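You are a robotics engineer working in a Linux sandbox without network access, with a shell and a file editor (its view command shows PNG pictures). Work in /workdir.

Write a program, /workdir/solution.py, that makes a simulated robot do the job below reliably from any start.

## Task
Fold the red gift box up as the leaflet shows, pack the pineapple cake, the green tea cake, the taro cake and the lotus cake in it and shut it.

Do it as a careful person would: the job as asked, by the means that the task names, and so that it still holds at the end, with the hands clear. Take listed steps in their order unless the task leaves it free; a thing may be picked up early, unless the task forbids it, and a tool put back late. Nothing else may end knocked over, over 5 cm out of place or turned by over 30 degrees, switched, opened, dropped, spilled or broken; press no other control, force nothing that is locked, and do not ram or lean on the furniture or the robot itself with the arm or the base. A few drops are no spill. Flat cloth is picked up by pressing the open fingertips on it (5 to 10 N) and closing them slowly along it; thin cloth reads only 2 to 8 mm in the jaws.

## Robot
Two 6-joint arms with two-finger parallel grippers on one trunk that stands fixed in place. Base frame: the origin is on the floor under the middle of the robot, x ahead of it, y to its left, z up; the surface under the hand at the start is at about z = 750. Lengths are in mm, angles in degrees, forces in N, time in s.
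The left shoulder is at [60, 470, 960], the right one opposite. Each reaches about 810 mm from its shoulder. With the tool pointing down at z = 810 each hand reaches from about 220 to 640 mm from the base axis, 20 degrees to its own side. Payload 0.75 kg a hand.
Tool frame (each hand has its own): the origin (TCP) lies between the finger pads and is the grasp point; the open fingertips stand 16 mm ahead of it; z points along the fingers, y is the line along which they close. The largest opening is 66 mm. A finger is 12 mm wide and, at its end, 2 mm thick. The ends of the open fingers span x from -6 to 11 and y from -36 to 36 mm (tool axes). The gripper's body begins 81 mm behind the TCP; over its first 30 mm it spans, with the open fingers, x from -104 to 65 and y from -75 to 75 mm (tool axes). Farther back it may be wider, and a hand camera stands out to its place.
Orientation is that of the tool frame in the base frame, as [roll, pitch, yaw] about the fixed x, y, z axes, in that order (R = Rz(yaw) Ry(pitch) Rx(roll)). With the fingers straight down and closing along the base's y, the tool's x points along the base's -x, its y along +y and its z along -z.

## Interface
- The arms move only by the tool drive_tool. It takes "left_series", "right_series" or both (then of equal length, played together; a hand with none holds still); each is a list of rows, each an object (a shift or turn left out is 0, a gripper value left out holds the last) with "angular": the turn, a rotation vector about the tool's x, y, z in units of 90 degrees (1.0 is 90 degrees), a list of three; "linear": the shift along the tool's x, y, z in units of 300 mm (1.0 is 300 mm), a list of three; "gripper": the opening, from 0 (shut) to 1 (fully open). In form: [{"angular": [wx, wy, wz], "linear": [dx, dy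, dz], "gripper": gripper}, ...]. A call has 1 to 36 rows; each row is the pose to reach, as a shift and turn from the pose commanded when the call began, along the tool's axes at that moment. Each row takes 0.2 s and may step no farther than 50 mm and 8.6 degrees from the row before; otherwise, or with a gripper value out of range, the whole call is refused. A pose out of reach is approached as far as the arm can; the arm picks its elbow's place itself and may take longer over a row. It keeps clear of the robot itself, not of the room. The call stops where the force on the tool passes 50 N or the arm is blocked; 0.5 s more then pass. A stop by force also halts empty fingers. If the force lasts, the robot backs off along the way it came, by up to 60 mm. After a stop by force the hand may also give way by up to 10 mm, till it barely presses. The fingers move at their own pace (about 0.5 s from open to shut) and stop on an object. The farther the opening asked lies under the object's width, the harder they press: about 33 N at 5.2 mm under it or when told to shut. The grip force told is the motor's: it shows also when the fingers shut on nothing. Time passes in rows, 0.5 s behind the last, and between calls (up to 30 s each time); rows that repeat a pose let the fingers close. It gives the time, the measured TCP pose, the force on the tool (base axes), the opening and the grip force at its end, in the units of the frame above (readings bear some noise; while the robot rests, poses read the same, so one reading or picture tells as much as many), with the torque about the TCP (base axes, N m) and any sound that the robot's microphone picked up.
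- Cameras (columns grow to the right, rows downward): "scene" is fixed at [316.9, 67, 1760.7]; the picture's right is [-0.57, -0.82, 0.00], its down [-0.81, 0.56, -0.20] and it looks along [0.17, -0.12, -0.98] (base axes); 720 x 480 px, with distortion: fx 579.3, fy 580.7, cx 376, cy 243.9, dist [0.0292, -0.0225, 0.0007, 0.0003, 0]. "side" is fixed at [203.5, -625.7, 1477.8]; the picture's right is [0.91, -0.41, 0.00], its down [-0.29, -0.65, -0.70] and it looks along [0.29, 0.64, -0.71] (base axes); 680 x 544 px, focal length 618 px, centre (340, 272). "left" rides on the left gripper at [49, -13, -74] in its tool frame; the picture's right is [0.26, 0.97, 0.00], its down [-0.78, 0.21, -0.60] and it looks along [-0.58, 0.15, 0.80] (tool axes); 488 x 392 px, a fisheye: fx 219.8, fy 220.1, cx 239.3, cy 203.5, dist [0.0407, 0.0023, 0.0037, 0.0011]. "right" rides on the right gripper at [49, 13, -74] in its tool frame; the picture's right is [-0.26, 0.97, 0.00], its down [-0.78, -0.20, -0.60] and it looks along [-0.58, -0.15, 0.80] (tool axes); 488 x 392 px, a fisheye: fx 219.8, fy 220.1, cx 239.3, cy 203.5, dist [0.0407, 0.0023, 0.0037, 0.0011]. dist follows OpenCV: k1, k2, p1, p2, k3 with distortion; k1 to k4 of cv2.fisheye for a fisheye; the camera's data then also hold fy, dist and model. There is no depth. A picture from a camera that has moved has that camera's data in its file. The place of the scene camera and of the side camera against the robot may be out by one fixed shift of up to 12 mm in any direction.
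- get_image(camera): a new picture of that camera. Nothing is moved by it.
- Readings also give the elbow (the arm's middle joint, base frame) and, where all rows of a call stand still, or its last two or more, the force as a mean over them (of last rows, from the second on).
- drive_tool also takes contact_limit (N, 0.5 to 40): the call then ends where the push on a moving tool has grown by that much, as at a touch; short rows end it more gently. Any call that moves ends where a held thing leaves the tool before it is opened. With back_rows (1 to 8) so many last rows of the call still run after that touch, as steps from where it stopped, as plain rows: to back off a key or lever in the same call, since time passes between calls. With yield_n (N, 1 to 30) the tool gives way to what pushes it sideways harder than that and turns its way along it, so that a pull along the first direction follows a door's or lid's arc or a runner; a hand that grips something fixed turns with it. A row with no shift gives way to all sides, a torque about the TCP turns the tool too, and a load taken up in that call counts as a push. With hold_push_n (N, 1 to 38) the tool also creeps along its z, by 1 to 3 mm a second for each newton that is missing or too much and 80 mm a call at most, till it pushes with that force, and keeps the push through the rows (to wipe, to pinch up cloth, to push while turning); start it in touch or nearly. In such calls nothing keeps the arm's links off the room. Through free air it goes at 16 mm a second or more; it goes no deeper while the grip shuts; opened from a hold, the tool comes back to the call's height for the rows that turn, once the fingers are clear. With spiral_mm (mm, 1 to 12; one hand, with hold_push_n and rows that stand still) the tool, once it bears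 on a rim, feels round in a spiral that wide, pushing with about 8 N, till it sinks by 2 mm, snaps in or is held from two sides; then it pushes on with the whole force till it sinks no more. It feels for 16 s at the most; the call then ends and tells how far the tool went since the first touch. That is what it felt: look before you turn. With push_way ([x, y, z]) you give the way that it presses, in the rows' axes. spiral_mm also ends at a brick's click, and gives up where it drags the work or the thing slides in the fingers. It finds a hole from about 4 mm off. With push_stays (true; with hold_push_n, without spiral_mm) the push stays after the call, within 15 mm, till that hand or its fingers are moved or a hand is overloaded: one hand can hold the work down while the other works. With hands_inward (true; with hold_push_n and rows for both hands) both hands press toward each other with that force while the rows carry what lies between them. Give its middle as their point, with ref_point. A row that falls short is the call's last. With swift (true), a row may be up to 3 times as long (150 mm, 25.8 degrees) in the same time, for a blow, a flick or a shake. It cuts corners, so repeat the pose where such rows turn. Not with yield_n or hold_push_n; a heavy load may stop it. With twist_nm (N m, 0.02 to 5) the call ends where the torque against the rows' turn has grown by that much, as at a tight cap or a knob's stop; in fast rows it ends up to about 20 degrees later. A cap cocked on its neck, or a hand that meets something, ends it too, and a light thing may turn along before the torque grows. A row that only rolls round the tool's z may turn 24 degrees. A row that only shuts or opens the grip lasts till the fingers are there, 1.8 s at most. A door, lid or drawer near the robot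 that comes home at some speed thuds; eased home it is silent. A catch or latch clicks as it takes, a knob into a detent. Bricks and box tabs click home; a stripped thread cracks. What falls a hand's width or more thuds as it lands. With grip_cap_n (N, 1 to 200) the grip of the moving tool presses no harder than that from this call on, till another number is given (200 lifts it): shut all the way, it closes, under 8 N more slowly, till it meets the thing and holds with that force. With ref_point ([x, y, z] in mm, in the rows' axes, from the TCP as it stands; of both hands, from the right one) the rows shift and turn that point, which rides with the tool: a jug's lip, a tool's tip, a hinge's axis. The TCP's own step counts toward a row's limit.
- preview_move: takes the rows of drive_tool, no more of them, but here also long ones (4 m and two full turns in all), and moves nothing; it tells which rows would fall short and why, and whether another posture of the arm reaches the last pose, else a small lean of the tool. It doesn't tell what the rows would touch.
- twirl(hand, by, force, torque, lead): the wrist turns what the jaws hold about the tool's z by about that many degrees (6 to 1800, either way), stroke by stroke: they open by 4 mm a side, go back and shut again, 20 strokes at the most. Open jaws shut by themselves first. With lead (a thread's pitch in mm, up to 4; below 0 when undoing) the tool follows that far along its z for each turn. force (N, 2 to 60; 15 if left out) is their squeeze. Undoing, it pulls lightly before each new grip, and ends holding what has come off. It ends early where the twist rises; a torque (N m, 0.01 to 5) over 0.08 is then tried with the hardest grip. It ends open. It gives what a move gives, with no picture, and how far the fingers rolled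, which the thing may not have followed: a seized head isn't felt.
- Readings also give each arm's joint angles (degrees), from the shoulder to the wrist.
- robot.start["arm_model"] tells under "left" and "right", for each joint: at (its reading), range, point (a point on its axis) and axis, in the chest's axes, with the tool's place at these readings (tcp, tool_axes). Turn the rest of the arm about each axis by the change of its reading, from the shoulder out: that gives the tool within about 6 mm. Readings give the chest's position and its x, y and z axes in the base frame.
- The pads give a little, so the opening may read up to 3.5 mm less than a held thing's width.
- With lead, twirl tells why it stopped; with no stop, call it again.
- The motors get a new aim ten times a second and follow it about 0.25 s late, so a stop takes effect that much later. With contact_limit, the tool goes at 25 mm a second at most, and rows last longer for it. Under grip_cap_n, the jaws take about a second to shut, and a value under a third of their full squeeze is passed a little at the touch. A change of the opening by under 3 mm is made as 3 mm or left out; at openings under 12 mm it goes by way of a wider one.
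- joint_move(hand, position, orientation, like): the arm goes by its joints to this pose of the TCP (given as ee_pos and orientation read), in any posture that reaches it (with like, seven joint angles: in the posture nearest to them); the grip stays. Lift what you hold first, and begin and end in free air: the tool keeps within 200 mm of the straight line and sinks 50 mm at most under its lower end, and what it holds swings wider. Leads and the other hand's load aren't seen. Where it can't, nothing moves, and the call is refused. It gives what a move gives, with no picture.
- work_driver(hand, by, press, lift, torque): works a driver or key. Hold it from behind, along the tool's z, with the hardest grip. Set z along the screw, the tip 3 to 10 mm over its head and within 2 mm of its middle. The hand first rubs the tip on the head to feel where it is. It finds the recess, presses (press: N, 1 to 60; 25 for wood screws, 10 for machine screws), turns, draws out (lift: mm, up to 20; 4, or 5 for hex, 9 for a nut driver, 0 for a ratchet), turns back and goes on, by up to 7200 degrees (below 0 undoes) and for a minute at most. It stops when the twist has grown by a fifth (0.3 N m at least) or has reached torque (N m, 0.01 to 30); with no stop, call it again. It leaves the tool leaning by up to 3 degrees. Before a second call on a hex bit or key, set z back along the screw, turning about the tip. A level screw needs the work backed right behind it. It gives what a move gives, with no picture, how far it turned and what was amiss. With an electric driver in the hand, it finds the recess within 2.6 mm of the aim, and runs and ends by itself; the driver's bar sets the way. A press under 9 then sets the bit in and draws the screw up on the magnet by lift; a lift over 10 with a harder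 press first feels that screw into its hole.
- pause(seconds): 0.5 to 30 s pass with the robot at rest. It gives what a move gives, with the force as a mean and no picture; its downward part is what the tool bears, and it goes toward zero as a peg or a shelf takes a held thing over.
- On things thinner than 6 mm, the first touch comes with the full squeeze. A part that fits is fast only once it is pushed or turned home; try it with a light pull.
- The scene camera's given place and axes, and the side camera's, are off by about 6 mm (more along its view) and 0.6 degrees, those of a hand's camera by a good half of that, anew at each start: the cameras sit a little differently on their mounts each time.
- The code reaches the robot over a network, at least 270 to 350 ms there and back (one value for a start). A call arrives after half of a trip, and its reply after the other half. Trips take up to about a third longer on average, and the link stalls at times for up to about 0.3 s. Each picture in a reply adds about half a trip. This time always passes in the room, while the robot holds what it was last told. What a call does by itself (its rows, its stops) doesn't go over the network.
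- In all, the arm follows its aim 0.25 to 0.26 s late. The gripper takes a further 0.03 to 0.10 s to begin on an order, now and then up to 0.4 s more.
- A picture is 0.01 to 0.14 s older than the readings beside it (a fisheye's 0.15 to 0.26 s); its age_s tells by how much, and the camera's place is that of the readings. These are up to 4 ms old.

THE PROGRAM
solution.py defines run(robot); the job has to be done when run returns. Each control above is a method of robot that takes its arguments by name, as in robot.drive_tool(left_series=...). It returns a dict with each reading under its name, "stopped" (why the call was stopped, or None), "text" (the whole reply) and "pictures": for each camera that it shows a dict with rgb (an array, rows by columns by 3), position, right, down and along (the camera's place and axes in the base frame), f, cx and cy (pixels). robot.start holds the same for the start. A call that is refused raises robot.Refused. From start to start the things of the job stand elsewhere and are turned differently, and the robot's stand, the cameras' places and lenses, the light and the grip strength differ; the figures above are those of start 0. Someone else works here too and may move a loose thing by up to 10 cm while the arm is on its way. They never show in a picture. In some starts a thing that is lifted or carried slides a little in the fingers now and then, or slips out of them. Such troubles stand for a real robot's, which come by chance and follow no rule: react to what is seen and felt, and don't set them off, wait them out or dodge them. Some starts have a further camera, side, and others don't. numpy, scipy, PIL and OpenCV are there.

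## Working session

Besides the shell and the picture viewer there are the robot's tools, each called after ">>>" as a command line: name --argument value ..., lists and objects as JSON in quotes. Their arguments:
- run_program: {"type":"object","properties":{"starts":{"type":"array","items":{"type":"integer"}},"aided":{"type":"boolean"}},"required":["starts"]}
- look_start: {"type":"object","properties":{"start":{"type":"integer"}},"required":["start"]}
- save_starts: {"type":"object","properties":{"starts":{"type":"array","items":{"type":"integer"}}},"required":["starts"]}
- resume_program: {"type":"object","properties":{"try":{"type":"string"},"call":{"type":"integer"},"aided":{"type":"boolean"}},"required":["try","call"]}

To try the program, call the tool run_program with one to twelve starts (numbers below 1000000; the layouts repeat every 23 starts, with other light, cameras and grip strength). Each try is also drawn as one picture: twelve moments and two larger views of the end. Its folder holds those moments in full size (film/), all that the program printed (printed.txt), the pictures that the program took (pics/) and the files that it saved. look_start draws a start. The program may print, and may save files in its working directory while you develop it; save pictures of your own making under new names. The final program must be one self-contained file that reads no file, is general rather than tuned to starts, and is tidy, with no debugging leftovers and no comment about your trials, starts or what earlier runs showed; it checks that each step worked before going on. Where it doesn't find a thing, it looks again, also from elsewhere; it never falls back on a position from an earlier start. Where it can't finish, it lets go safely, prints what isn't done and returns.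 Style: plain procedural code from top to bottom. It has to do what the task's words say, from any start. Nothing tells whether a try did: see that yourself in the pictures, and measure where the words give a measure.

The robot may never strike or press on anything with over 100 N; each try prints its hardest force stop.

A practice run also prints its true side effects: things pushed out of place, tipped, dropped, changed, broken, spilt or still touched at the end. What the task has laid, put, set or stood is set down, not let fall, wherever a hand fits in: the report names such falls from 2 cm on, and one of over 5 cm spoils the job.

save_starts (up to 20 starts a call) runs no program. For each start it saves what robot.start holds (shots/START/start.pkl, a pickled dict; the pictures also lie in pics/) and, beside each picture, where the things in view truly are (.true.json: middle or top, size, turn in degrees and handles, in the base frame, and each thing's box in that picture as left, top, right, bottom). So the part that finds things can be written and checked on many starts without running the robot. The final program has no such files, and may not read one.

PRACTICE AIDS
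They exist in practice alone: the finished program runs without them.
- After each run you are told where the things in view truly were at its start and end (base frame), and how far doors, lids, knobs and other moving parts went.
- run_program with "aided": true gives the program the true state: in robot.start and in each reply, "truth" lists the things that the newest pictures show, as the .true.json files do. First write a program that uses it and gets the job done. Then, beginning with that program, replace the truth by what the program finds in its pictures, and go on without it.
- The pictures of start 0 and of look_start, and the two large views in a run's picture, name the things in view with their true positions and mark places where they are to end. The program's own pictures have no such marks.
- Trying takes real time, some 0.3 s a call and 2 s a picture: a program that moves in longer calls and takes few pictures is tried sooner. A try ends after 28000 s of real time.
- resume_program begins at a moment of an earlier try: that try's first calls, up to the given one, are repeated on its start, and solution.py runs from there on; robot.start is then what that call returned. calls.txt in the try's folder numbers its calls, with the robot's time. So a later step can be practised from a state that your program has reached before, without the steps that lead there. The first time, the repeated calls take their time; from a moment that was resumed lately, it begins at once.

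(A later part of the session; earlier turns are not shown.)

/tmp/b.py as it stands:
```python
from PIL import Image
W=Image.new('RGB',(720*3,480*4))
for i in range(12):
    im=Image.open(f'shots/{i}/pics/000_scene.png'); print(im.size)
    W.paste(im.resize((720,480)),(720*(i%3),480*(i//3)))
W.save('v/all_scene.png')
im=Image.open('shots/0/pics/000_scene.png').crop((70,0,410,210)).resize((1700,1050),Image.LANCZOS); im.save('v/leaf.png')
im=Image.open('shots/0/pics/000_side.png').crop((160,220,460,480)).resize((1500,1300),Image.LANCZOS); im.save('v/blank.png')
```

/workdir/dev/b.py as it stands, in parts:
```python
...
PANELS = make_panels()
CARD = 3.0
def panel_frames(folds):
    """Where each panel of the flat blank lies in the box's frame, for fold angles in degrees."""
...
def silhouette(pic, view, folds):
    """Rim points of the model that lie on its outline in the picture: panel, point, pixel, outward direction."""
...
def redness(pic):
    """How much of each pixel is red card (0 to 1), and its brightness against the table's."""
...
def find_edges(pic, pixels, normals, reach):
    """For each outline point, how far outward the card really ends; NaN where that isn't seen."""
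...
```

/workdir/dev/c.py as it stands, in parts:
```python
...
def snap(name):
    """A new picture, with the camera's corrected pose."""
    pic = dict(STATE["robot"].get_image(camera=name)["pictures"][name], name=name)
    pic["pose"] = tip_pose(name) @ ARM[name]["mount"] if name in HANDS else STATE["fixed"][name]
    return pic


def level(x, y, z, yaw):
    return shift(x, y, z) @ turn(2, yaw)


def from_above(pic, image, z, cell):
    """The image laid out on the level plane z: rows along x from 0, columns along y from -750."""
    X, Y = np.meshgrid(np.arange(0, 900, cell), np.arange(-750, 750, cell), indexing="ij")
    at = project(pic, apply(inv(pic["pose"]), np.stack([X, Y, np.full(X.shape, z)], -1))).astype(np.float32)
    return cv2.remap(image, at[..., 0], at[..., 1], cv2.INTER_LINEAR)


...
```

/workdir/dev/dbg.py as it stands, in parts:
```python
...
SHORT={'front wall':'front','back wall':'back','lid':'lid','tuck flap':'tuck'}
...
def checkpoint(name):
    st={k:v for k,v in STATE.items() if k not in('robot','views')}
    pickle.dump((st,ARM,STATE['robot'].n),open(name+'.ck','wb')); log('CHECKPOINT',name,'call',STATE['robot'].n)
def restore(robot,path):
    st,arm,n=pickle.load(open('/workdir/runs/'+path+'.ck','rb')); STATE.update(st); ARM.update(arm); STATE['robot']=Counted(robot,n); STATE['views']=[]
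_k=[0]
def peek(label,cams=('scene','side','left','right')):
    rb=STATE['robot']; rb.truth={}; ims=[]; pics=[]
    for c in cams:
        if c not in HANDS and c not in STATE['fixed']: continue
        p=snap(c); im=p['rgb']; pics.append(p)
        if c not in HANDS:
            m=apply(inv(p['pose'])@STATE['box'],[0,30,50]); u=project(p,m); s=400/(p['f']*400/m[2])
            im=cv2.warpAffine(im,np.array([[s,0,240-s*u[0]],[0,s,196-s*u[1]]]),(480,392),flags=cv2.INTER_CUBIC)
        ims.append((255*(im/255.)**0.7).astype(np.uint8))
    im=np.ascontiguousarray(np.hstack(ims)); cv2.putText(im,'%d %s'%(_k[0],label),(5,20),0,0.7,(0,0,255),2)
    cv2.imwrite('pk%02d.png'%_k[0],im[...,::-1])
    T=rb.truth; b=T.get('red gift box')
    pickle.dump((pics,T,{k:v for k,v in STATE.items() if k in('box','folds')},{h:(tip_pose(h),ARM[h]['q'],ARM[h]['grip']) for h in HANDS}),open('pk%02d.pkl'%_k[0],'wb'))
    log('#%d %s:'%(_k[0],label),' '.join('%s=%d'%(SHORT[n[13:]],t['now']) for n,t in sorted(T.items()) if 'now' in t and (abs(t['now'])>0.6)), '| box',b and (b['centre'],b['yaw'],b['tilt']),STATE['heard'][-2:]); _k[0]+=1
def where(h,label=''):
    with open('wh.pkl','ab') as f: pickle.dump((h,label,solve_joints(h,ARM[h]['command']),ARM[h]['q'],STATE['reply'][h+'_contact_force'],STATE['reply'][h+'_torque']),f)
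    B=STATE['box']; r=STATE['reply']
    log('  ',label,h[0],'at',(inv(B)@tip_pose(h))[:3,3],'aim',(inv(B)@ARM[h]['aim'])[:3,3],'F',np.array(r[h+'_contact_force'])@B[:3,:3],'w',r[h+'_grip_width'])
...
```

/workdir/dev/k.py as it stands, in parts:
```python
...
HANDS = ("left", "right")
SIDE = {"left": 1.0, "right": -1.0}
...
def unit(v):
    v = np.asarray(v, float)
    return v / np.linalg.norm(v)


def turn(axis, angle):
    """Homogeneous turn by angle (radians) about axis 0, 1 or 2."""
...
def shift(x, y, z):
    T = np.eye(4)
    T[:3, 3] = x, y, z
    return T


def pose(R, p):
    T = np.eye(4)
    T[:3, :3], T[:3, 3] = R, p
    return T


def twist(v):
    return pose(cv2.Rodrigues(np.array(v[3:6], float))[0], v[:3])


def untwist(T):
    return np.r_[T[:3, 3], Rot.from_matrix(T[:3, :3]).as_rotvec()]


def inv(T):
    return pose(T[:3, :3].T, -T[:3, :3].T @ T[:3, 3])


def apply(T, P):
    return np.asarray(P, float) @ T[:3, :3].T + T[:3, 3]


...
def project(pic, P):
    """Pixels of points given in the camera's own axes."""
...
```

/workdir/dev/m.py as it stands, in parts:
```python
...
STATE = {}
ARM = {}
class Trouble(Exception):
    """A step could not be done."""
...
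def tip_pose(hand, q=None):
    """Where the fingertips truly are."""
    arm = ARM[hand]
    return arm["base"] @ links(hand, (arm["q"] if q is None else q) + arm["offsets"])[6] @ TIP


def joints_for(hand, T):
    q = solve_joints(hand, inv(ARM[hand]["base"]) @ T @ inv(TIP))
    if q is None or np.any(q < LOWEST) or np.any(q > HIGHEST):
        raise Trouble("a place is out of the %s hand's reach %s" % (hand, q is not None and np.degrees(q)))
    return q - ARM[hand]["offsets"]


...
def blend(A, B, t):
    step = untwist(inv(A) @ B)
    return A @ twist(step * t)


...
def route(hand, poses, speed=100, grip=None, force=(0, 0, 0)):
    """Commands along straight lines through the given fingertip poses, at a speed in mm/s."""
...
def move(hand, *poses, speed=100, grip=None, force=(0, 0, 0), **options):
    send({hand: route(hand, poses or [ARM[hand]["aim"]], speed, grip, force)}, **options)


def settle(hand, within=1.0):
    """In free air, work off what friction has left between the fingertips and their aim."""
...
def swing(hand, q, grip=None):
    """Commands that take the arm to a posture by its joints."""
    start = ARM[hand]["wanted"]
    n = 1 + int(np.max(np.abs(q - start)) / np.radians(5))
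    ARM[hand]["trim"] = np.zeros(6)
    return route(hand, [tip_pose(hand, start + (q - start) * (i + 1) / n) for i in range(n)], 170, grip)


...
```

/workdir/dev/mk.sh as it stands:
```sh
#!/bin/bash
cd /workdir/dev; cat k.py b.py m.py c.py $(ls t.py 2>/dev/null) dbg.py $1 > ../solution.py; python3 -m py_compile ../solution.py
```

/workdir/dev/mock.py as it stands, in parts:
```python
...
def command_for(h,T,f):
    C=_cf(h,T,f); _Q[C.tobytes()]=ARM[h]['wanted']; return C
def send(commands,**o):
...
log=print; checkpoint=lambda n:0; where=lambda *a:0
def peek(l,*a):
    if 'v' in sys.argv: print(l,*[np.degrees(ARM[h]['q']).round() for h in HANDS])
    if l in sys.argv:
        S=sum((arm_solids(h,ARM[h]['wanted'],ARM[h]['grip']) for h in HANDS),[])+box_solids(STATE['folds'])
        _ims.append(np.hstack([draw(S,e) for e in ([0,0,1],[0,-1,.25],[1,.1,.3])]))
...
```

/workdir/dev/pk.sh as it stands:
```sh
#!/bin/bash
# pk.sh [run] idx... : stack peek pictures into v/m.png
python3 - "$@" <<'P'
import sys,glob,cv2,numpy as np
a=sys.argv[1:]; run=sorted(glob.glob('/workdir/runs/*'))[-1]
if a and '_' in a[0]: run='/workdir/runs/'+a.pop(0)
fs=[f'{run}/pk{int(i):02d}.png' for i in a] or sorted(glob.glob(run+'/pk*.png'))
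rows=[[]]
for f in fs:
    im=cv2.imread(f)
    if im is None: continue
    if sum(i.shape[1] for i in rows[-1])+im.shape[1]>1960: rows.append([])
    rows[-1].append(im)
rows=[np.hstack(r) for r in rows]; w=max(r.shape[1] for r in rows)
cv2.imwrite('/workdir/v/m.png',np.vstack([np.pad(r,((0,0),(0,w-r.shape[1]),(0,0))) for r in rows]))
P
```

View /workdir/v/leaf.png

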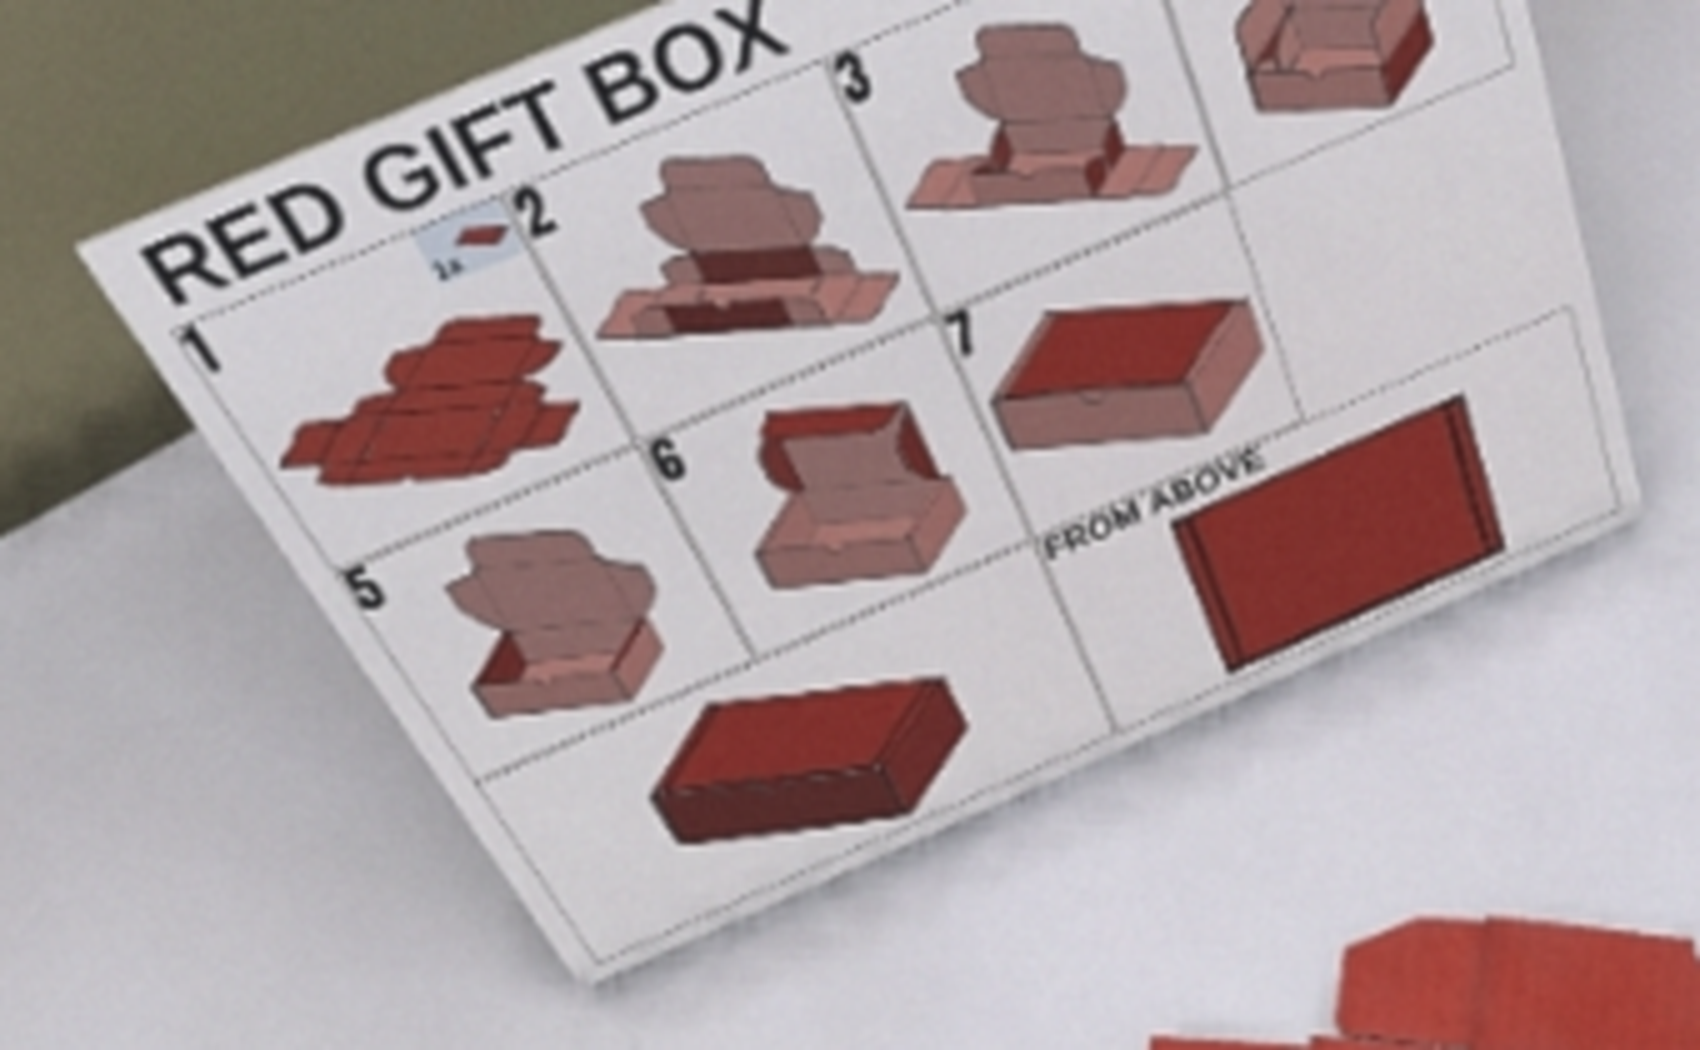

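```bash
cd /workdir
cat > dev/v.py <<'E'


def votes(pic):
    """+1 where the picture shows red card, -1 where it shows the table, 0 elsewhere; at half size."""
    if "votes" not in pic:
        red, even = redness(pic)
        pic["votes"] = np.where(red > 0.22, 1, np.where(even[..., 1] > 0.5, -1, 0)).astype(np.float32)[::2, ::2]
    return pic["votes"]


OUTLINES = {name: np.vstack([np.linspace(a, b, 1 + int(np.linalg.norm(np.subtract(b, a)) / 30), endpoint=False)
                             for a, b in zip(panel[4], panel[4][1:] + panel[4][:1])]) for name, panel in PANELS.items()}


def overlap(pics, box, folds):
    """How well the model covers the red in the pictures, and no table."""
    frames = panel_frames(folds)
    points = np.vstack([apply(box @ frames[name], np.c_[P, np.full(len(P), CARD / 2)]) for name, P in OUTLINES.items()])
    cuts = np.cumsum([len(P) for P in OUTLINES.values()])[:-1]
    score = 0.0
    for pic in pics:
        mask = np.zeros(votes(pic).shape, np.uint8)
        for part in np.split(np.round(project(pic, apply(inv(pic["pose"]), points)) * 4).astype(np.int32), cuts):
            cv2.fillPoly(mask, [part], 1, shift=3)
        score += votes(pic)[mask > 0].sum() / max((votes(pic) > 0).sum(), 1000)
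    return score / len(pics)


def fit_edges(pics, box, folds, names, reaches=(8, 5, 3)):
    """Refine the box's place and the named folds on the card's outline; also gives how firmly each is fixed."""
    folds = dict(folds)
    spread = np.r_[10, 10, 0.1, np.full(len(names), 8.0)]
    for reach in reaches:
        marks = []
        for pic in pics:
            panel, P, pixels, normals, _ = silhouette(pic, inv(pic["pose"]) @ box, folds)
            gap = find_edges(pic, pixels, normals, reach) if len(P) else np.zeros(0)
            seen = np.isfinite(gap)
            index = [list(PANELS).index(name) for name in panel[seen]]
            marks.append((pic, index, np.c_[P[seen], np.ones(seen.sum())], normals[seen], (pixels + normals * gap[:, None])[seen]))

        def misses(x):
            x = x * spread
            frames = np.array(list(panel_frames({**folds, **{n: folds.get(n, 0) + d for n, d in zip(names, x[3:])}}).values()))
            return np.concatenate([np.sum((project(pic, np.einsum("nij,nj->ni", (inv(pic["pose"]) @ box @ level(x[0], x[1], 0, x[2]) @ frames)[index], P))
                                           - goal) * normals, 1) for pic, index, P, normals, goal in marks])

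        x = np.zeros(len(spread))
        first = misses(x)
        J = np.array([misses(step) - first for step in 1e-3 * np.eye(len(x))]).T / 1e-3
        for _ in range(6):
            weight = 1 / (1 + (4 * (first + J @ x) / reach) ** 2)
            firmness = 0.25 * J.T @ (J * weight[:, None]) + np.eye(len(x))
            x = -np.linalg.solve(firmness, 0.25 * J.T @ (weight * first))
        x = x * spread
        box = box @ level(x[0], x[1], 0, x[2])
        folds.update({n: folds.get(n, 0) + d for n, d in zip(names, x[3:])})
    return box, folds, np.sqrt(np.diag(np.linalg.inv(firmness))) * spread


def fit_box(pics, scans):
    """Bring the model into line with the pictures; scans gives the range to search for each fold that has changed."""
    box, folds = STATE["box"], dict(STATE["folds"])
    for step in (12, 6, 3):
        for name, (low, high) in scans.items():
            angles = np.arange(low, high + 1, 6.0) if step > 3 else folds[name] + np.arange(-6.0, 7, 2)
            folds[name] = max(angles, key=lambda a: overlap(pics, box, {**folds, name: a}) - 2e-5 * abs(a - folds.get(name, 0)))
        for _ in range(12):
            tries = [box] + [box @ level(x, y, 0, w / 150) for x, y, w in step * np.vstack([np.eye(3), -np.eye(3)])]
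            best = np.argmax([overlap(pics, T, folds) for T in tries])
            if best == 0:
                break
            box = tries[best]
    STATE["box"], STATE["folds"], STATE["doubt"] = fit_edges(pics, box, folds, list(folds))
    return overlap(pics, STATE["box"], STATE["folds"])
E
cat > dev/t.py <<'E'


# ---------------------------------------------------------------- placing the hands

UP, AHEAD = np.array([0, 0, 1.0]), np.array([1.0, 0, 0])


def axes(z, x):
    z = unit(z)
    y = unit(np.cross(z, x))
    return np.c_[np.cross(y, z), y, z]


def tool(p, z, x):
    return STATE["box"] @ pose(axes(z, x), p)


def reachable(hand, T):
    try:
        return joints_for(hand, T) is not None
    except Trouble:
        return False


def leaning(hand, p, least=20):
    """A fingertip pose at p with the hand leaning to its own side, as upright as the reach allows."""
    for tilt in range(least, 46, 5):
        for ahead in (0, 0.2, 0.4):
            T = pose(axes([ahead, -SIDE[hand] * np.tan(np.radians(tilt)), -1], -AHEAD), p)
            if reachable(hand, shift(8, -8 * SIDE[hand], -5) @ T) and reachable(hand, shift(0, 0, 40) @ T):
                return T
    return None


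def watching(hand):
    """A posture beside the box from which the hand's camera sees all of it."""
    middle = STATE["box"][:3, 3]
    eye = np.array([middle[0] - 30, middle[1] + 230 * SIDE[hand], middle[2] + 270])
    view = axes(middle + [0, 0, 30] - eye, -SIDE[hand] * AHEAD)
    return joints_for(hand, pose(view, eye) @ turn(0, np.radians(-12)) @ inv(ARM[hand]["mount"]))


def look(**scans):
    """Step back, take a picture with every camera, and bring the model of the box up to date."""
    rows = {hand: swing(hand, watching(hand), 66) for hand in HANDS}
    send({hand: rows[hand] + rows[hand][-1:] for hand in HANDS})
    STATE["pics"] = [snap(name) for name in HANDS + tuple(STATE["fixed"])]
    return fit_box(STATE["pics"], scans)


def find_table():
    """How far ahead the table begins, in front of the robot."""
    pic = snap("scene")
    red, even = redness(pic)
    plan = from_above(pic, (even.min(2) > 0.6).astype(np.float32), STATE["box"][2, 3], 5.0)
    plan = cv2.morphologyEx((plan > 0.5).astype(np.uint8), cv2.MORPH_OPEN, np.ones((7, 7)))[:, 60:240]
    hull = cv2.fillConvexPoly(np.zeros_like(plan), cv2.convexHull(cv2.findNonZero(plan)), 1)
    STATE["edge"] = 5.0 * np.argmax(hull[:, 70:111].all(1))


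def slide_blank(goal):
    """Drag the flat blank to a pose with the fingertips of both hands, in strokes."""
    middle = shift(0, 42, 0)
    spots = [(u, v) for v, wide in ((-80, 110), (-30, 180), (30, 180), (80, 110), (130, 70), (175, 100), (235, 50))
             for u in np.linspace(-wide, wide, 1 + wide // 20)]
    for _ in range(7):
        start = STATE["box"] @ middle
        way = untwist(inv(start) @ goal @ middle)
        if np.linalg.norm(way[:2]) < 15 and abs(way[5]) < 0.1:
            return
        for share in (1, 0.7, 0.5, 0.35, 0.2):
            path = [start @ twist(way * share * t) @ inv(middle) for t in np.linspace(0, 1, 7)]
            tracks = [np.array([apply(T, [u, v, CARD + 1]) for T in path]) for u, v in spots]
            tracks = [P for P in tracks if max(295, STATE["edge"] + 20) < P[:, 0].min() and P[:, 0].max() < goal[0, 3] + 130]
            usable = [[P for P in tracks if all(leaning(hand, p) is not None for p in P[::3])] for hand in HANDS]
            pairs = [(np.min(P[:, 1] - Q[:, 1]), P, Q) for P in usable[0] for Q in usable[1]]
            apart, *pair = max(pairs, key=lambda pair: pair[0], default=[0])
            if apart > 170:
                break
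        else:
            raise Trouble("the blank can't be reached with both hands")
        poses = {hand: [leaning(hand, p) for p in P] for hand, P in zip(HANDS, pair)}
        send({hand: swing(hand, joints_for(hand, shift(0, 0, 40) @ poses[hand][0]), 0) for hand in HANDS})
        send({hand: route(hand, poses[hand][:1], 50) + route(hand, poses[hand][:1], force=-8 * UP) for hand in HANDS})
        send({hand: [(command_for(hand, blend(A, B, t), 2 * unit(B[:3, 3] - A[:3, 3]) - 8 * UP), 0)
                     for A, B in zip(poses[hand], poses[hand][1:]) for t in (0.33, 0.67, 1)] for hand in HANDS})
        send({hand: route(hand, [poses[hand][-1]]) + route(hand, [shift(0, 0, 40) @ poses[hand][-1]]) for hand in HANDS})
        STATE["box"] = path[-1]
        look()
    raise Trouble("the blank doesn't slide into place")
E
cat >> dev/dbg.py <<'E'
_look=look
def look(**s):
    if 'MOCK' in globals():
        send({h:swing(h,watching(h),66) for h in HANDS}); return 1
    rb=STATE['robot']; rb.truth={}; before=(STATE['box'],dict(STATE['folds'])); t0=time.process_time(); r=_look(**s); B=STATE['box']
    log('look %.2f (%.0fs) box'%(r,time.process_time()-t0),B[:3,3],'%.1f'%np.degrees(np.arctan2(B[1,0],B[0,0])),'moved',untwist(inv(before[0])@B)[[0,1,5]]*[1,1,57.3],' '.join('%s=%.0f'%(n,a) for n,a in sorted(STATE['folds'].items()) if abs(a)>2))
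    peek('look',pics=STATE['pics'],extra=(before,s)); return r
E
python3 - <<'P'
s=open('/workdir/dev/dbg.py').read()
s=s.replace("""def peek(label,cams=('scene','side','left','right')):
    rb=STATE['robot']; rb.truth={}; ims=[]; pics=[]
    for c in cams:
        if c not in HANDS and c not in STATE['fixed']: continue
        p=snap(c); im=p['rgb']; pics.append(p)
""","""def peek(label,cams=('left','right','scene','side'),pics=None,extra=None):
    rb=STATE['robot']; ims=[]
    if not pics: rb.truth={}; pics=[snap(c) for c in cams if c in HANDS or c in STATE['fixed']]
    pics=[{k:v for k,v in p.items() if k not in('red','even','votes')} for p in pics]
    for p in pics:
        im=p['rgb']; c=p['name']
""").replace("ARM[h]['grip']) for h in HANDS}),open","ARM[h]['grip']) for h in HANDS},extra),open")
s=s.replace("""' '.join('%s=%d'%(SHORT[n[13:]],t['now']) for n,t in sorted(T.items()) if 'now' in t and (abs(t['now'])>0.6)), '| box',b and (b['centre'],b['yaw'],b['tilt']),STATE['heard'][-2:])""",
"""' '.join('%s=%.0f'%x for x in sorted((SHORT[n[13:]],t['now']) for n,t in T.items() if 'now' in t and abs(t['now'])>2)), '| box',b and '%d %d %d %d t%d'%(*b['centre'],b['yaw'],b['tilt']))""")
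s=s.replace("if k not in('robot','views')","if k not in('robot','views','pics')")
open('/workdir/dev/dbg.py','w').write(s)
P
echo '#!/bin/bash
cd /workdir/dev; cat k.py b.py m.py c.py v.py t.py $(ls s.py p.py z.py 2>/dev/null) dbg.py $1 > ../solution.py; python3 -m py_compile ../solution.py' > dev/mk.sh
cat > dev/e8.py <<'E'
def main(robot):
    restore(robot,'005_start21/cal')
    if 'MOCK' in globals(): STATE['edge']=200
    else: find_table()
    log('edge',STATE['edge'])
    look()
    slide_blank(level(370,-30,STATE['box'][2,3],0)); checkpoint('W')
E
echo 'cat $(ls -d /workdir/runs/* | tail -1)/log.txt' > dev/l.sh; chmod +x dev/l.sh
dev/mk.sh e8.py && python3 dev/mock.py
```

```text
edge 200
mock ok
```

>>> resume_program --try "005_start21" --call 43 --aided true

```text
start 21: the program ran to its end; ended at 178 s after 51 calls; force stops 0; side effects: none; picture: runs/015_start21/film.png
truly, at the start (base frame, mm): red gift box middle [356.0, 37.0, 748.0], turned -89.0 degrees; pineapple cake middle [311.0, 292.0, 757.0], turned -75.0 degrees; red gift box inside top [360.0, 37.0, 749.0], turned -89.0 degrees; green tea cake middle [508.0, 267.0, 757.0], turned 103.0 degrees; taro cake middle [426.0, -216.0, 757.0], turned -149.0 degrees; lotus cake middle [440.0, -312.0, 757.0], turned -125.0 degrees; red gift box right inner wall middle [360.0, -137.0, 748.0], turned to 0.0 degrees (shut 90.0, open 0.0); red gift box right wall top middle [359.0, -108.0, 748.0], turned to 0.0 degrees (shut 90.0, open 0.0); red gift box right outer wall middle [359.0, -78.0, 748.0], turned to -0.0 degrees (shut 90.0, open 0.0); red gift box right front ear middle [280.0, -73.0, 748.0], turned to -0.0 degrees (shut 90.0, open 0.0); red gift box right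 back ear middle [438.0, -70.0, 748.0], turned to 0.0 degrees (shut 90.0, open 0.0); red gift box front wall middle [276.0, 35.0, 748.0], turned to 0.0 degrees (shut 90.0, open 0.0); red gift box left front ear middle [275.0, 144.0, 748.0], turned to -0.0 degrees (shut 90.0, open 0.0); red gift box left outer wall middle [354.0, 152.0, 748.0], turned to -0.0 degrees (shut 90.0, open 0.0); red gift box left wall top middle [353.0, 182.0, 748.0], turned to 0.0 degrees (shut 90.0, open 0.0); red gift box left inner wall middle [353.0, 211.0, 748.0], turned to 0.0 degrees (shut 90.0, open 0.0)
truly, at the end (base frame, mm): red gift box middle [375.0, -26.0, 748.0], turned -4.0 degrees; pineapple cake middle [311.0, 292.0, 757.0], turned -75.0 degrees; red gift box inside top [376.0, -22.0, 749.0], turned -4.0 degrees; green tea cake middle [508.0, 267.0, 757.0], turned 103.0 degrees; taro cake middle [426.0, -216.0, 757.0], turned -149.0 degrees; lotus cake middle [440.0, -312.0, 757.0], turned -125.0 degrees; red gift box lid middle [386.0, 134.0, 748.0], turned to 0.0 degrees (shut 90.0, open 0.0); red gift box left lid wing middle [290.0, 141.0, 748.0], turned to 0.0 degrees (shut 90.0, open 0.0); red gift box tuck flap middle [391.0, 209.0, 748.0], turned to 0.0 degrees (shut 90.0, open 0.0); red gift box front wall middle [370.0, -106.0, 748.0], turned to 0.0 degrees (shut 90.0, open 0.0); red gift box back wall middle [381.0, 55.0, 748.0], turned to -0.0 degrees (shut 90.0, open 0.0); red gift box left back ear middle [272.0, 61.0, 748.0], turned to 0.0 degrees (shut 90.0, open 0.0); red gift box right lid wing middle [482.0, 128.0, 748.0], turned to 0.0 degrees (shut 90.0, open 0.0); red gift box left front ear middle [262.0, -97.0, 748.0], turned to 0.0 degrees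 (shut 90.0, open 0.0); red gift box right front ear middle [478.0, -112.0, 748.0], turned to 0.0 degrees (shut 90.0, open 0.0); red gift box right back ear middle [489.0, 46.0, 748.0], turned to 0.0 degrees (shut 90.0, open 0.0)
truly, parts that move: red gift box right inner wall turns from 90 (shut) to 0 (open) degrees: 0 at the start, 0 to 0 on the way, 0 at the end; red gift box right wall top turns from 90 (shut) to 0 (open) degrees: 0 at the start, 0 to 0.1 on the way, 0 at the end; red gift box right outer wall turns from 90 (shut) to 0 (open) degrees: -0 at the start, -0 to -0 on the way, 0 at the end; red gift box right front ear turns from 90 (shut) to 0 (open) degrees: -0 at the start, -0 to -0 on the way, 0 at the end; red gift box right back ear turns from 90 (shut) to 0 (open) degrees: 0 at the start, 0 to 0 on the way, 0 at the end; red gift box front wall turns from 90 (shut) to 0 (open) degrees: 0 at the start, 0 to 0 on the way, 0 at the end; red gift box left front ear turns from 90 (shut) to 0 (open) degrees: -0 at the start, -0 to -0 on the way, 0 at the end; red gift box left outer wall turns from 90 (shut) to 0 (open) degrees: -0 at the start, -0 to -0 on the way, 0 at the end
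```

```bash
cd /workdir && dev/l.sh && dev/pk.sh
```

```text
edge 220.0
look 0.82 (0s) box [357.8  34.3 746.4] -89.5 moved [ 0.1 -0.1  0. ] 
#0 look:  | box 356 37 748 -89 t0
look 0.85 (0s) box [365.5  -7.2 746.4] -34.6 moved [-0.2 12.7 -7.7] 
#1 look:  | box 365 -5 748 -34 t0
look 0.84 (0s) box [403.6  -7.5 746.4] -23.4 moved [ 33.6  22.5 -23.4] 
#2 look:  | box 403 -4 748 -23 t0
look 0.85 (0s) box [386.9 -26.4 746.4] -14.2 moved [ 16.9   3.6 -14.2] 
#3 look:  | box 386 -23 748 -13 t0
look 0.85 (0s) box [375.8 -28.5 746.4] -4.6 moved [ 5.8  1.5 -4.6] 
#4 look:  | box 375 -26 748 -4 t0
CHECKPOINT W call 94
```

View /workdir/v/m.png

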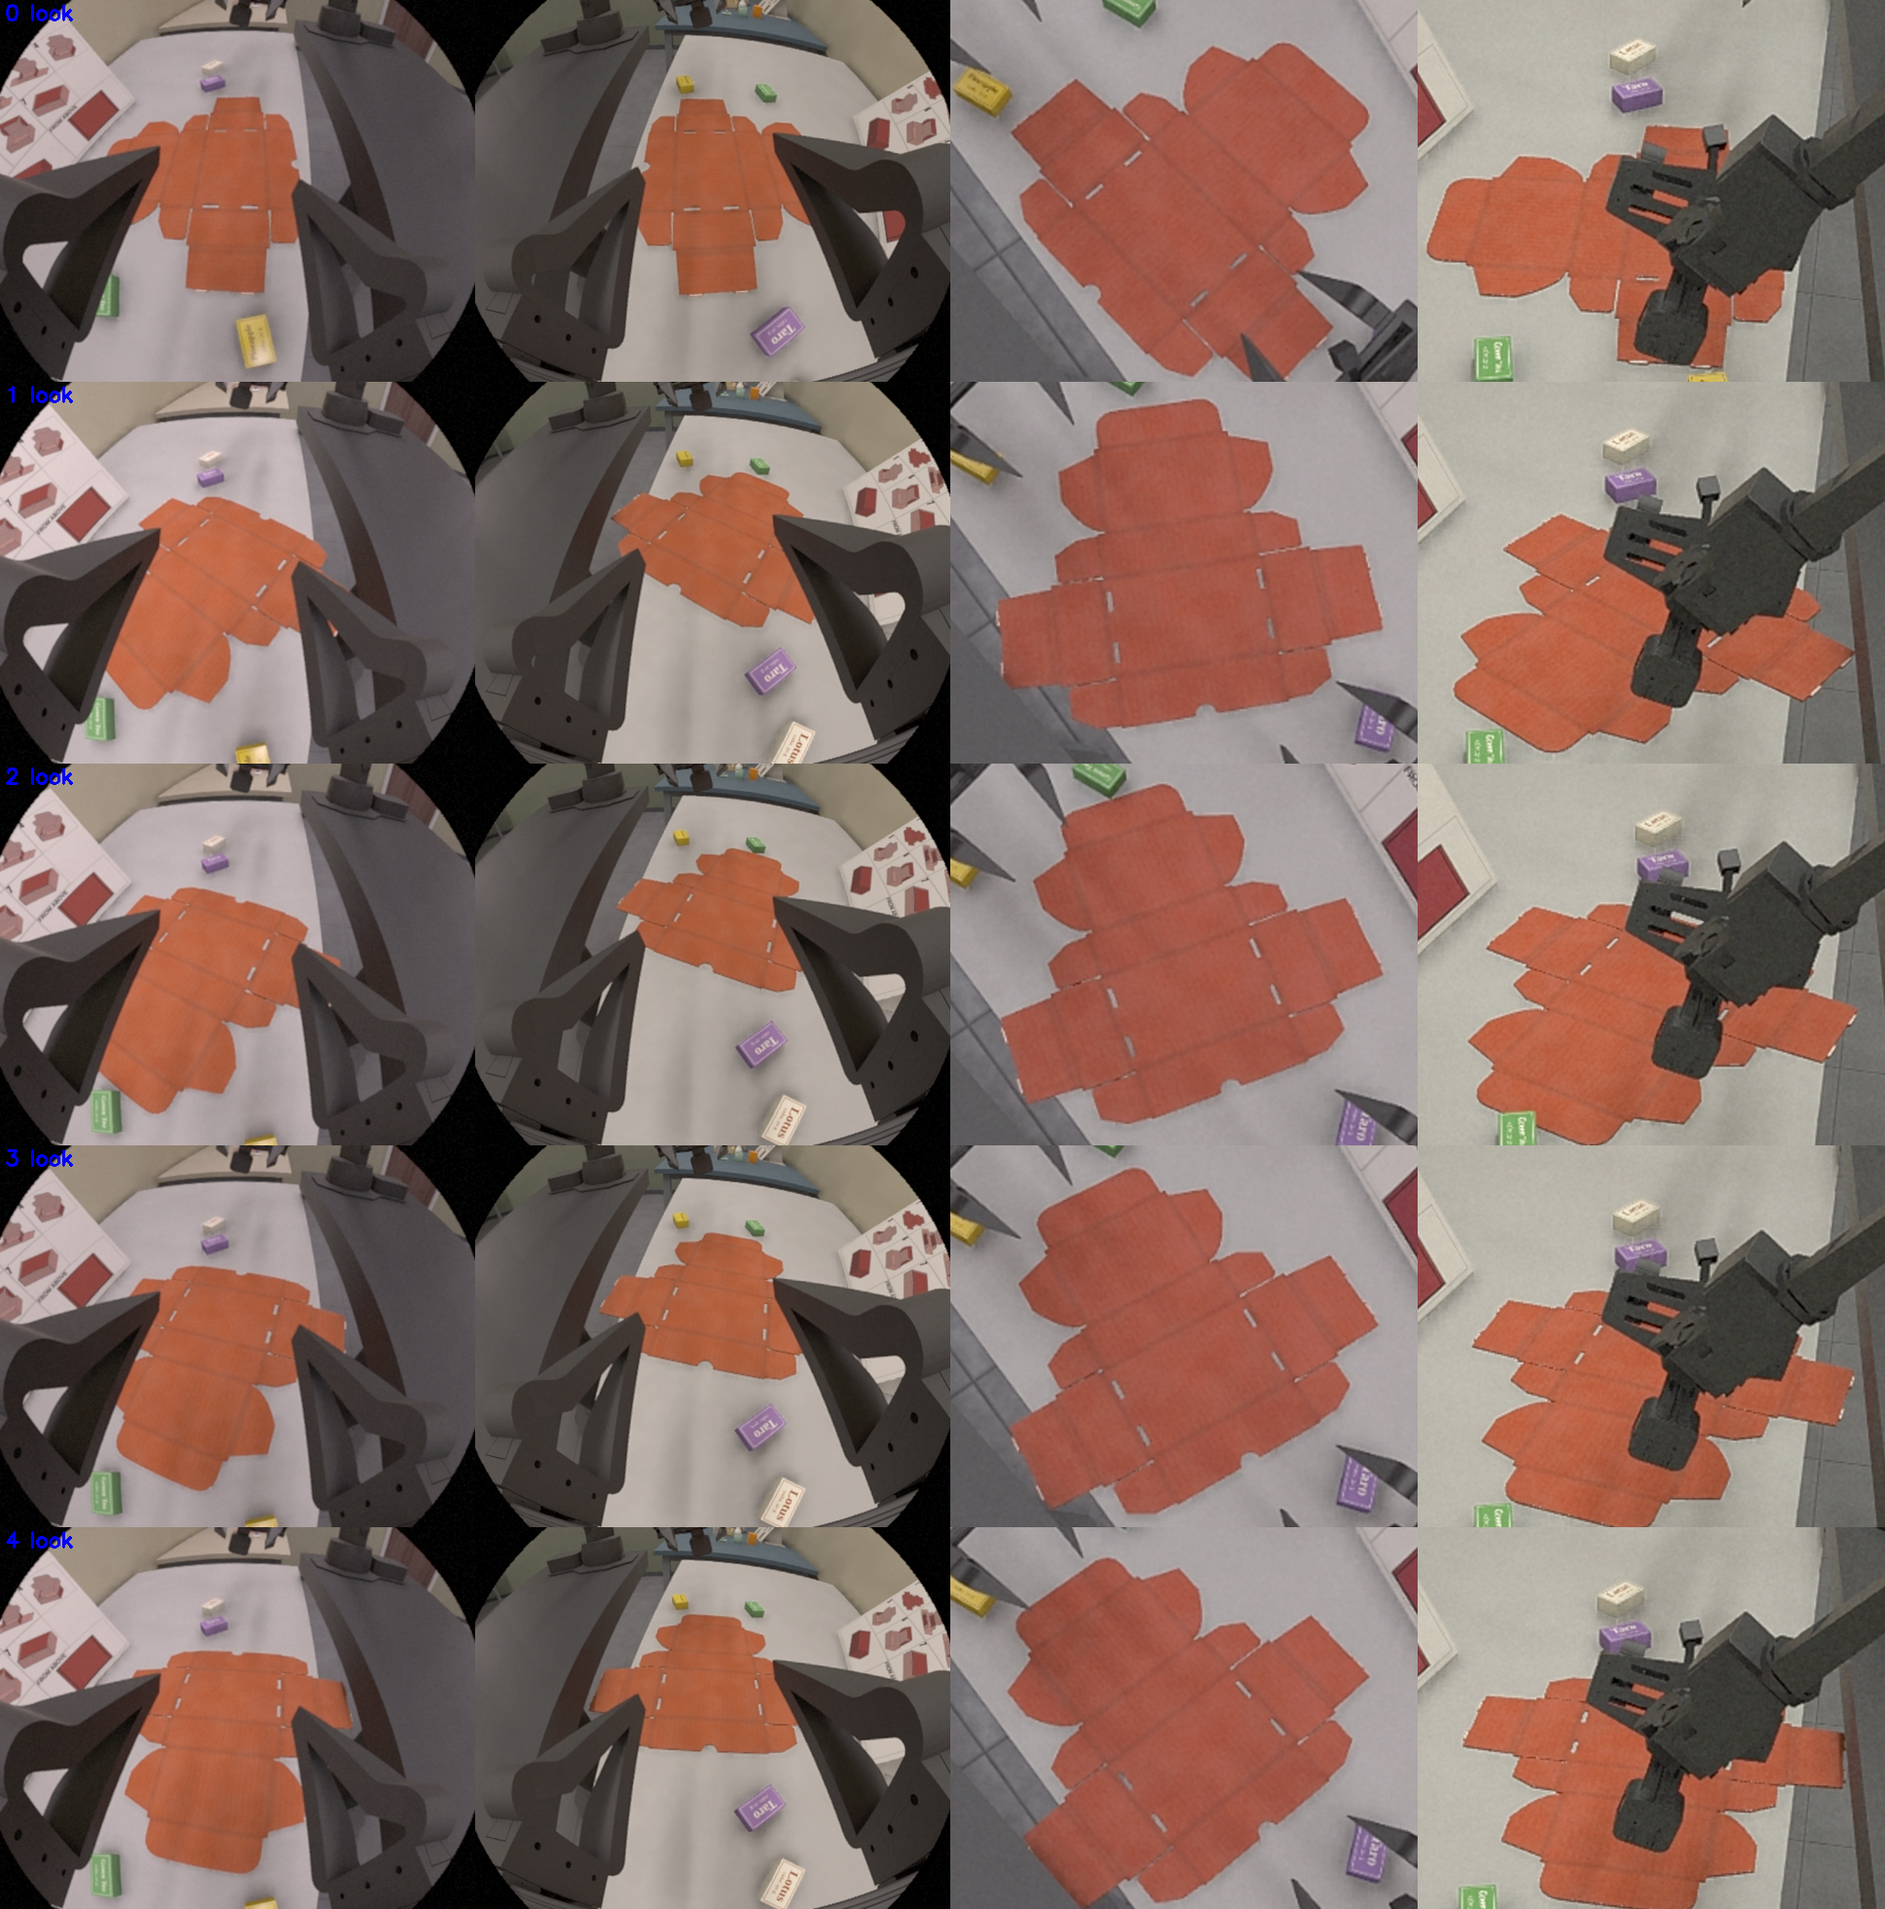

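```bash
cd /workdir
cat > dev/s.py <<'E'


# ---------------------------------------------------------------- folding

def other(hand):
    return HANDS[hand == "left"]


def go(hand, T, grip=None):
    """Swing the hand through the air to a pose."""
    send({hand: swing(hand, joints_for(hand, T), grip)})


def hold(hand, u, v, tilt=25):
    """Press the card onto the table with the shut fingertips."""
    T = leaning(hand, apply(STATE["box"], [u, v, CARD + 1.5]), tilt)
    if T is None:
        raise Trouble("the box is out of reach")
    go(hand, shift(0, 0, 80) @ T, 0)
    send({hand: route(hand, [shift(0, 0, 10) @ T]) + route(hand, [T], 25) + route(hand, [T], force=-18 * UP)})


def let_go(hand, height=80):
    send({hand: route(hand, [ARM[hand]["aim"]]) + route(hand, [shift(0, 0, height) @ ARM[hand]["aim"]])})


def crease(name, along=0.0):
    """Frame on the table under a crease of the flat blank, with x toward the flap's free edge."""
    _, axis, sense, at, _ = PANELS[name]
    return STATE["box"] @ (level(at, along, 0, np.pi * (sense > 0)) if axis else level(along, at, 0, sense * np.pi / 2))


def beside(frame, x, z, tilt, grip=0):
    """The hand, leaning away from a crease by tilt, with the inner edge of its lower fingertip at x, z."""
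    T = frame @ shift(x, 0, z) @ turn(1, np.radians(tilt)) @ shift(-grip / 2, 0, 0)
    return T @ pose(axes(-UP, [0, -np.sign(frame[0, 1]), 0]), np.zeros(3))


def pry(hand, frame, length, angle):
    """Lift a flap that lies flat: a fingertip presses on its cut edge and carries that round the crease."""
    out = frame[:3, 0]
    go(hand, beside(frame, length + 3, 60, 14, 66), 66)
    move(hand, beside(frame, length + 3, 8, 14, 66))
    settle(hand)
    move(hand, beside(frame, length + 3, -1.5, 14, 66), speed=15, force=-2 * UP)
    where(hand)
    table = -1.5 + (tip_pose(hand) - ARM[hand]["aim"])[2, 3]
    log('table',table)
    rows = route(hand, [beside(frame, length + 3, table, 14, 66)], force=-UP)
    rows += route(hand, [beside(frame, length, table, 14, 66)], force=-10 * out - UP)
    rows += rows[-1:]
    send({hand: rows}); where(hand); rows=[]
    for a in np.radians(np.arange(5, angle + 1, 5)):
        T = beside(frame, length * np.cos(a), table + length * np.sin(a), 14, 66)
        rows.append((command_for(hand, T, -10 * (np.cos(a) * out + 0.7 * np.sin(a) * UP)), 66))
    send({hand: rows + route(hand, [beside(frame, (length + 10) * np.cos(a), (length + 10) * np.sin(a), 14, 66)])})


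def push_over(hand, frame, length, angle, tilt=14):
    """Where the shut fingertips keep a flap at an angle: under its edge at first, then on its face."""
    a, t = np.radians(angle), np.radians(tilt)
    under = np.clip((90 - tilt - angle) / 20, 0, 1)
    x, z = np.array([np.cos(a), np.sin(a)]) * (length - 9 * (1 - under)) + 3 * np.array([np.sin(a), -0.6 * np.cos(a)])
    return beside(frame, x - 9 * under * np.sin(t) + 3 * under, z + CARD / 2 - 9 * under * np.cos(t), tilt)
E
cat > dev/e9.py <<'E'
def main(robot):
    restore(robot,'015_start21/W')
    h,o='left','right'
    hold(o,0,-40,30); where(o)
    f=crease('tuck'); pry(h,f,46.6,55); peek('pried',[h,'side'])
    move(h,beside(f,55,30,30),grip=0); move(h,beside(f,55,8,40)); move(h,beside(f,38,8,40),speed=40)
    b=crease('back')
    for lo,hi in ((0,30),(30,60),(60,90)):
        move(h,*[beside(b,(195-a*.8)*np.cos(np.radians(a)),8+(195-a*.8)*np.sin(np.radians(a)),40) for a in range(lo+5,hi+1,5)],speed=60); where(h); peek('a%d'%hi,[o,'side'])
    checkpoint('up')
    move(h,beside(b,80,100,40),beside(b,160,60,40));peek('off',[o,'side'])
E
dev/mk.sh e9.py && python3 dev/mock.py v
```

```text
table -1.5000000000002274
pried [ 34.  26. 104.  18.  47.  18.] [ 44.  38. 100.  47.  28.   5.]
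a30 [ 24.  22. 112.  58.  49. -22.] [ 44.  38. 100.  47.  28.   5.]
a60 [ 34.  22. 103.  52.  49.  -4.] [ 44.  38. 100.  47.  28.   5.]
a90 [42. 29. 92. 48. 46.  6.] [ 44.  38. 100.  47.  28.   5.]
off [ 22.  26. 114.  62.  47. -30.] [ 44.  38. 100.  47.  28.   5.]
mock ok
```

>>> resume_program --try "015_start21" --call 94 --aided true

```text
start 21: the program ran to its end; ended at 220 s after 25 calls; force stops 0; side effects: gift box is still touched; picture: runs/016_start21/film.png
truly, at the start (base frame, mm): red gift box middle [356.0, 37.0, 748.0], turned -89.0 degrees; pineapple cake middle [311.0, 292.0, 757.0], turned -75.0 degrees; red gift box inside top [360.0, 37.0, 749.0], turned -89.0 degrees; green tea cake middle [508.0, 267.0, 757.0], turned 103.0 degrees; taro cake middle [426.0, -216.0, 757.0], turned -149.0 degrees; lotus cake middle [440.0, -312.0, 757.0], turned -125.0 degrees; red gift box right inner wall middle [360.0, -137.0, 748.0], turned to 0.0 degrees (shut 90.0, open 0.0); red gift box right wall top middle [359.0, -108.0, 748.0], turned to 0.0 degrees (shut 90.0, open 0.0); red gift box right outer wall middle [359.0, -78.0, 748.0], turned to -0.0 degrees (shut 90.0, open 0.0); red gift box right front ear middle [280.0, -73.0, 748.0], turned to -0.0 degrees (shut 90.0, open 0.0); red gift box right back ear middle [438.0, -70.0, 748.0], turned to 0.0 degrees (shut 90.0, open 0.0); red gift box front wall middle [276.0, 35.0, 748.0], turned to 0.0 degrees (shut 90.0, open 0.0); red gift box left front ear middle [275.0, 144.0, 748.0], turned to -0.0 degrees (shut 90.0, open 0.0); red gift box left outer wall middle [354.0, 152.0, 748.0], turned to -0.0 degrees (shut 90.0, open 0.0); red gift box left wall top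 middle [353.0, 182.0, 748.0], turned to 0.0 degrees (shut 90.0, open 0.0); red gift box left inner wall middle [353.0, 211.0, 748.0], turned to 0.0 degrees (shut 90.0, open 0.0)
truly, at the end (base frame, mm): red gift box middle [379.0, -30.0, 748.0], turned -5.0 degrees; pineapple cake middle [311.0, 292.0, 757.0], turned -75.0 degrees; red gift box inside top [380.0, -26.0, 749.0], turned -5.0 degrees; green tea cake middle [508.0, 267.0, 757.0], turned 103.0 degrees; taro cake middle [426.0, -216.0, 757.0], turned -149.0 degrees; lotus cake middle [440.0, -312.0, 757.0], turned -125.0 degrees; red gift box front wall middle [372.0, -110.0, 748.0], turned to 0.1 degrees (shut 90.0, open 0.0); red gift box tuck flap middle [401.0, 203.0, 748.0], turned to 0.4 degrees (shut 90.0, open 0.0); red gift box lid middle [394.0, 129.0, 748.0], turned to -0.1 degrees (shut 90.0, open 0.0); red gift box right front ear middle [480.0, -119.0, 748.0], turned to 0.1 degrees (shut 90.0, open 0.0); red gift box left front ear middle [264.0, -99.0, 748.0], turned to 0.1 degrees (shut 90.0, open 0.0); red gift box right outer wall middle [494.0, -41.0, 748.0], turned to 0.1 degrees (shut 90.0, open 0.0); red gift box left outer wall middle [265.0, -20.0, 748.0], turned to 0.2 degrees (shut 90.0, open 0.0); red gift box back wall middle [387.0, 50.0, 748.0], turned to 0.2 degrees (shut 90.0, open 0.0); red gift box left lid wing middle [298.0, 138.0, 748.0], turned to 0.0 degrees (shut 90.0, open 0.0); red gift box right lid wing middle [490.0, 121.0, 748.0], turned to 0.0 degrees (shut 90.0, open 0.0)
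truly, parts that move: red gift box right inner wall turns from 90 (shut) to 0 (open) degrees: 0 at the start, 0 to 0 on the way, 0 at the end; red gift box right wall top turns from 90 (shut) to 0 (open) degrees: 0 at the start, 0 to 0.1 on the way, 0 at the end; red gift box right outer wall turns from 90 (shut) to 0 (open) degrees: -0 at the start, -0 to 0.1 on the way, 0.1 at the end; red gift box right front ear turns from 90 (shut) to 0 (open) degrees: -0 at the start, -0 to 0.1 on the way, 0.1 at the end; red gift box right back ear turns from 90 (shut) to 0 (open) degrees: 0 at the start, 0 to 0 on the way, 0 at the end; red gift box front wall turns from 90 (shut) to 0 (open) degrees: 0 at the start, 0 to 0.1 on the way, 0.1 at the end; red gift box left front ear turns from 90 (shut) to 0 (open) degrees: -0 at the start, -0 to 0.1 on the way, 0.1 at the end; red gift box left outer wall turns from 90 (shut) to 0 (open) degrees: -0 at the start, -0 to 0.2 on the way, 0.2 at the end
```

```bash
cd /workdir && dev/l.sh && dev/pk.sh 1 2 3 4
```

```text
    r at [ -1.9 -40.5   3.5] aim [  0.  -40.    4.5] F [-1.8 -1.4 15.7] w 0.0
    l at [ -1.4 229.1   8.6] aim [  0.  229.    6.5] F [-2.4  4.2 15.1] w 66.0
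table 0.6367841764246123
    l at [  0.4 226.6   9.6] aim [  0.  226.    8.6] F [-5.3  8.3  2.3] w 66.0
#0 pried: back=7 lid=7 | box 377 -27 748 -5 t0
    l at [  0.3 202.2  94.6] aim [  0.  202.1  93.5] F [ 0.8 -0.5 -3.9] w 0.0
#1 a30:  | box 379 -30 748 -5 t0
    l at [  0.2 127.8 135.6] aim [  0.  127.5 135.3] F [-4.5  2.7  0.7] w 0.0
#2 a60:  | box 379 -30 748 -5 t0
    l at [ -0.   54.5 131.1] aim [  0.  54. 131.] F [-4.5  2.9  1.7] w 0.0
#3 a90:  | box 379 -30 748 -5 t0
CHECKPOINT up call 116
#4 off:  | box 379 -30 748 -5 t0
```

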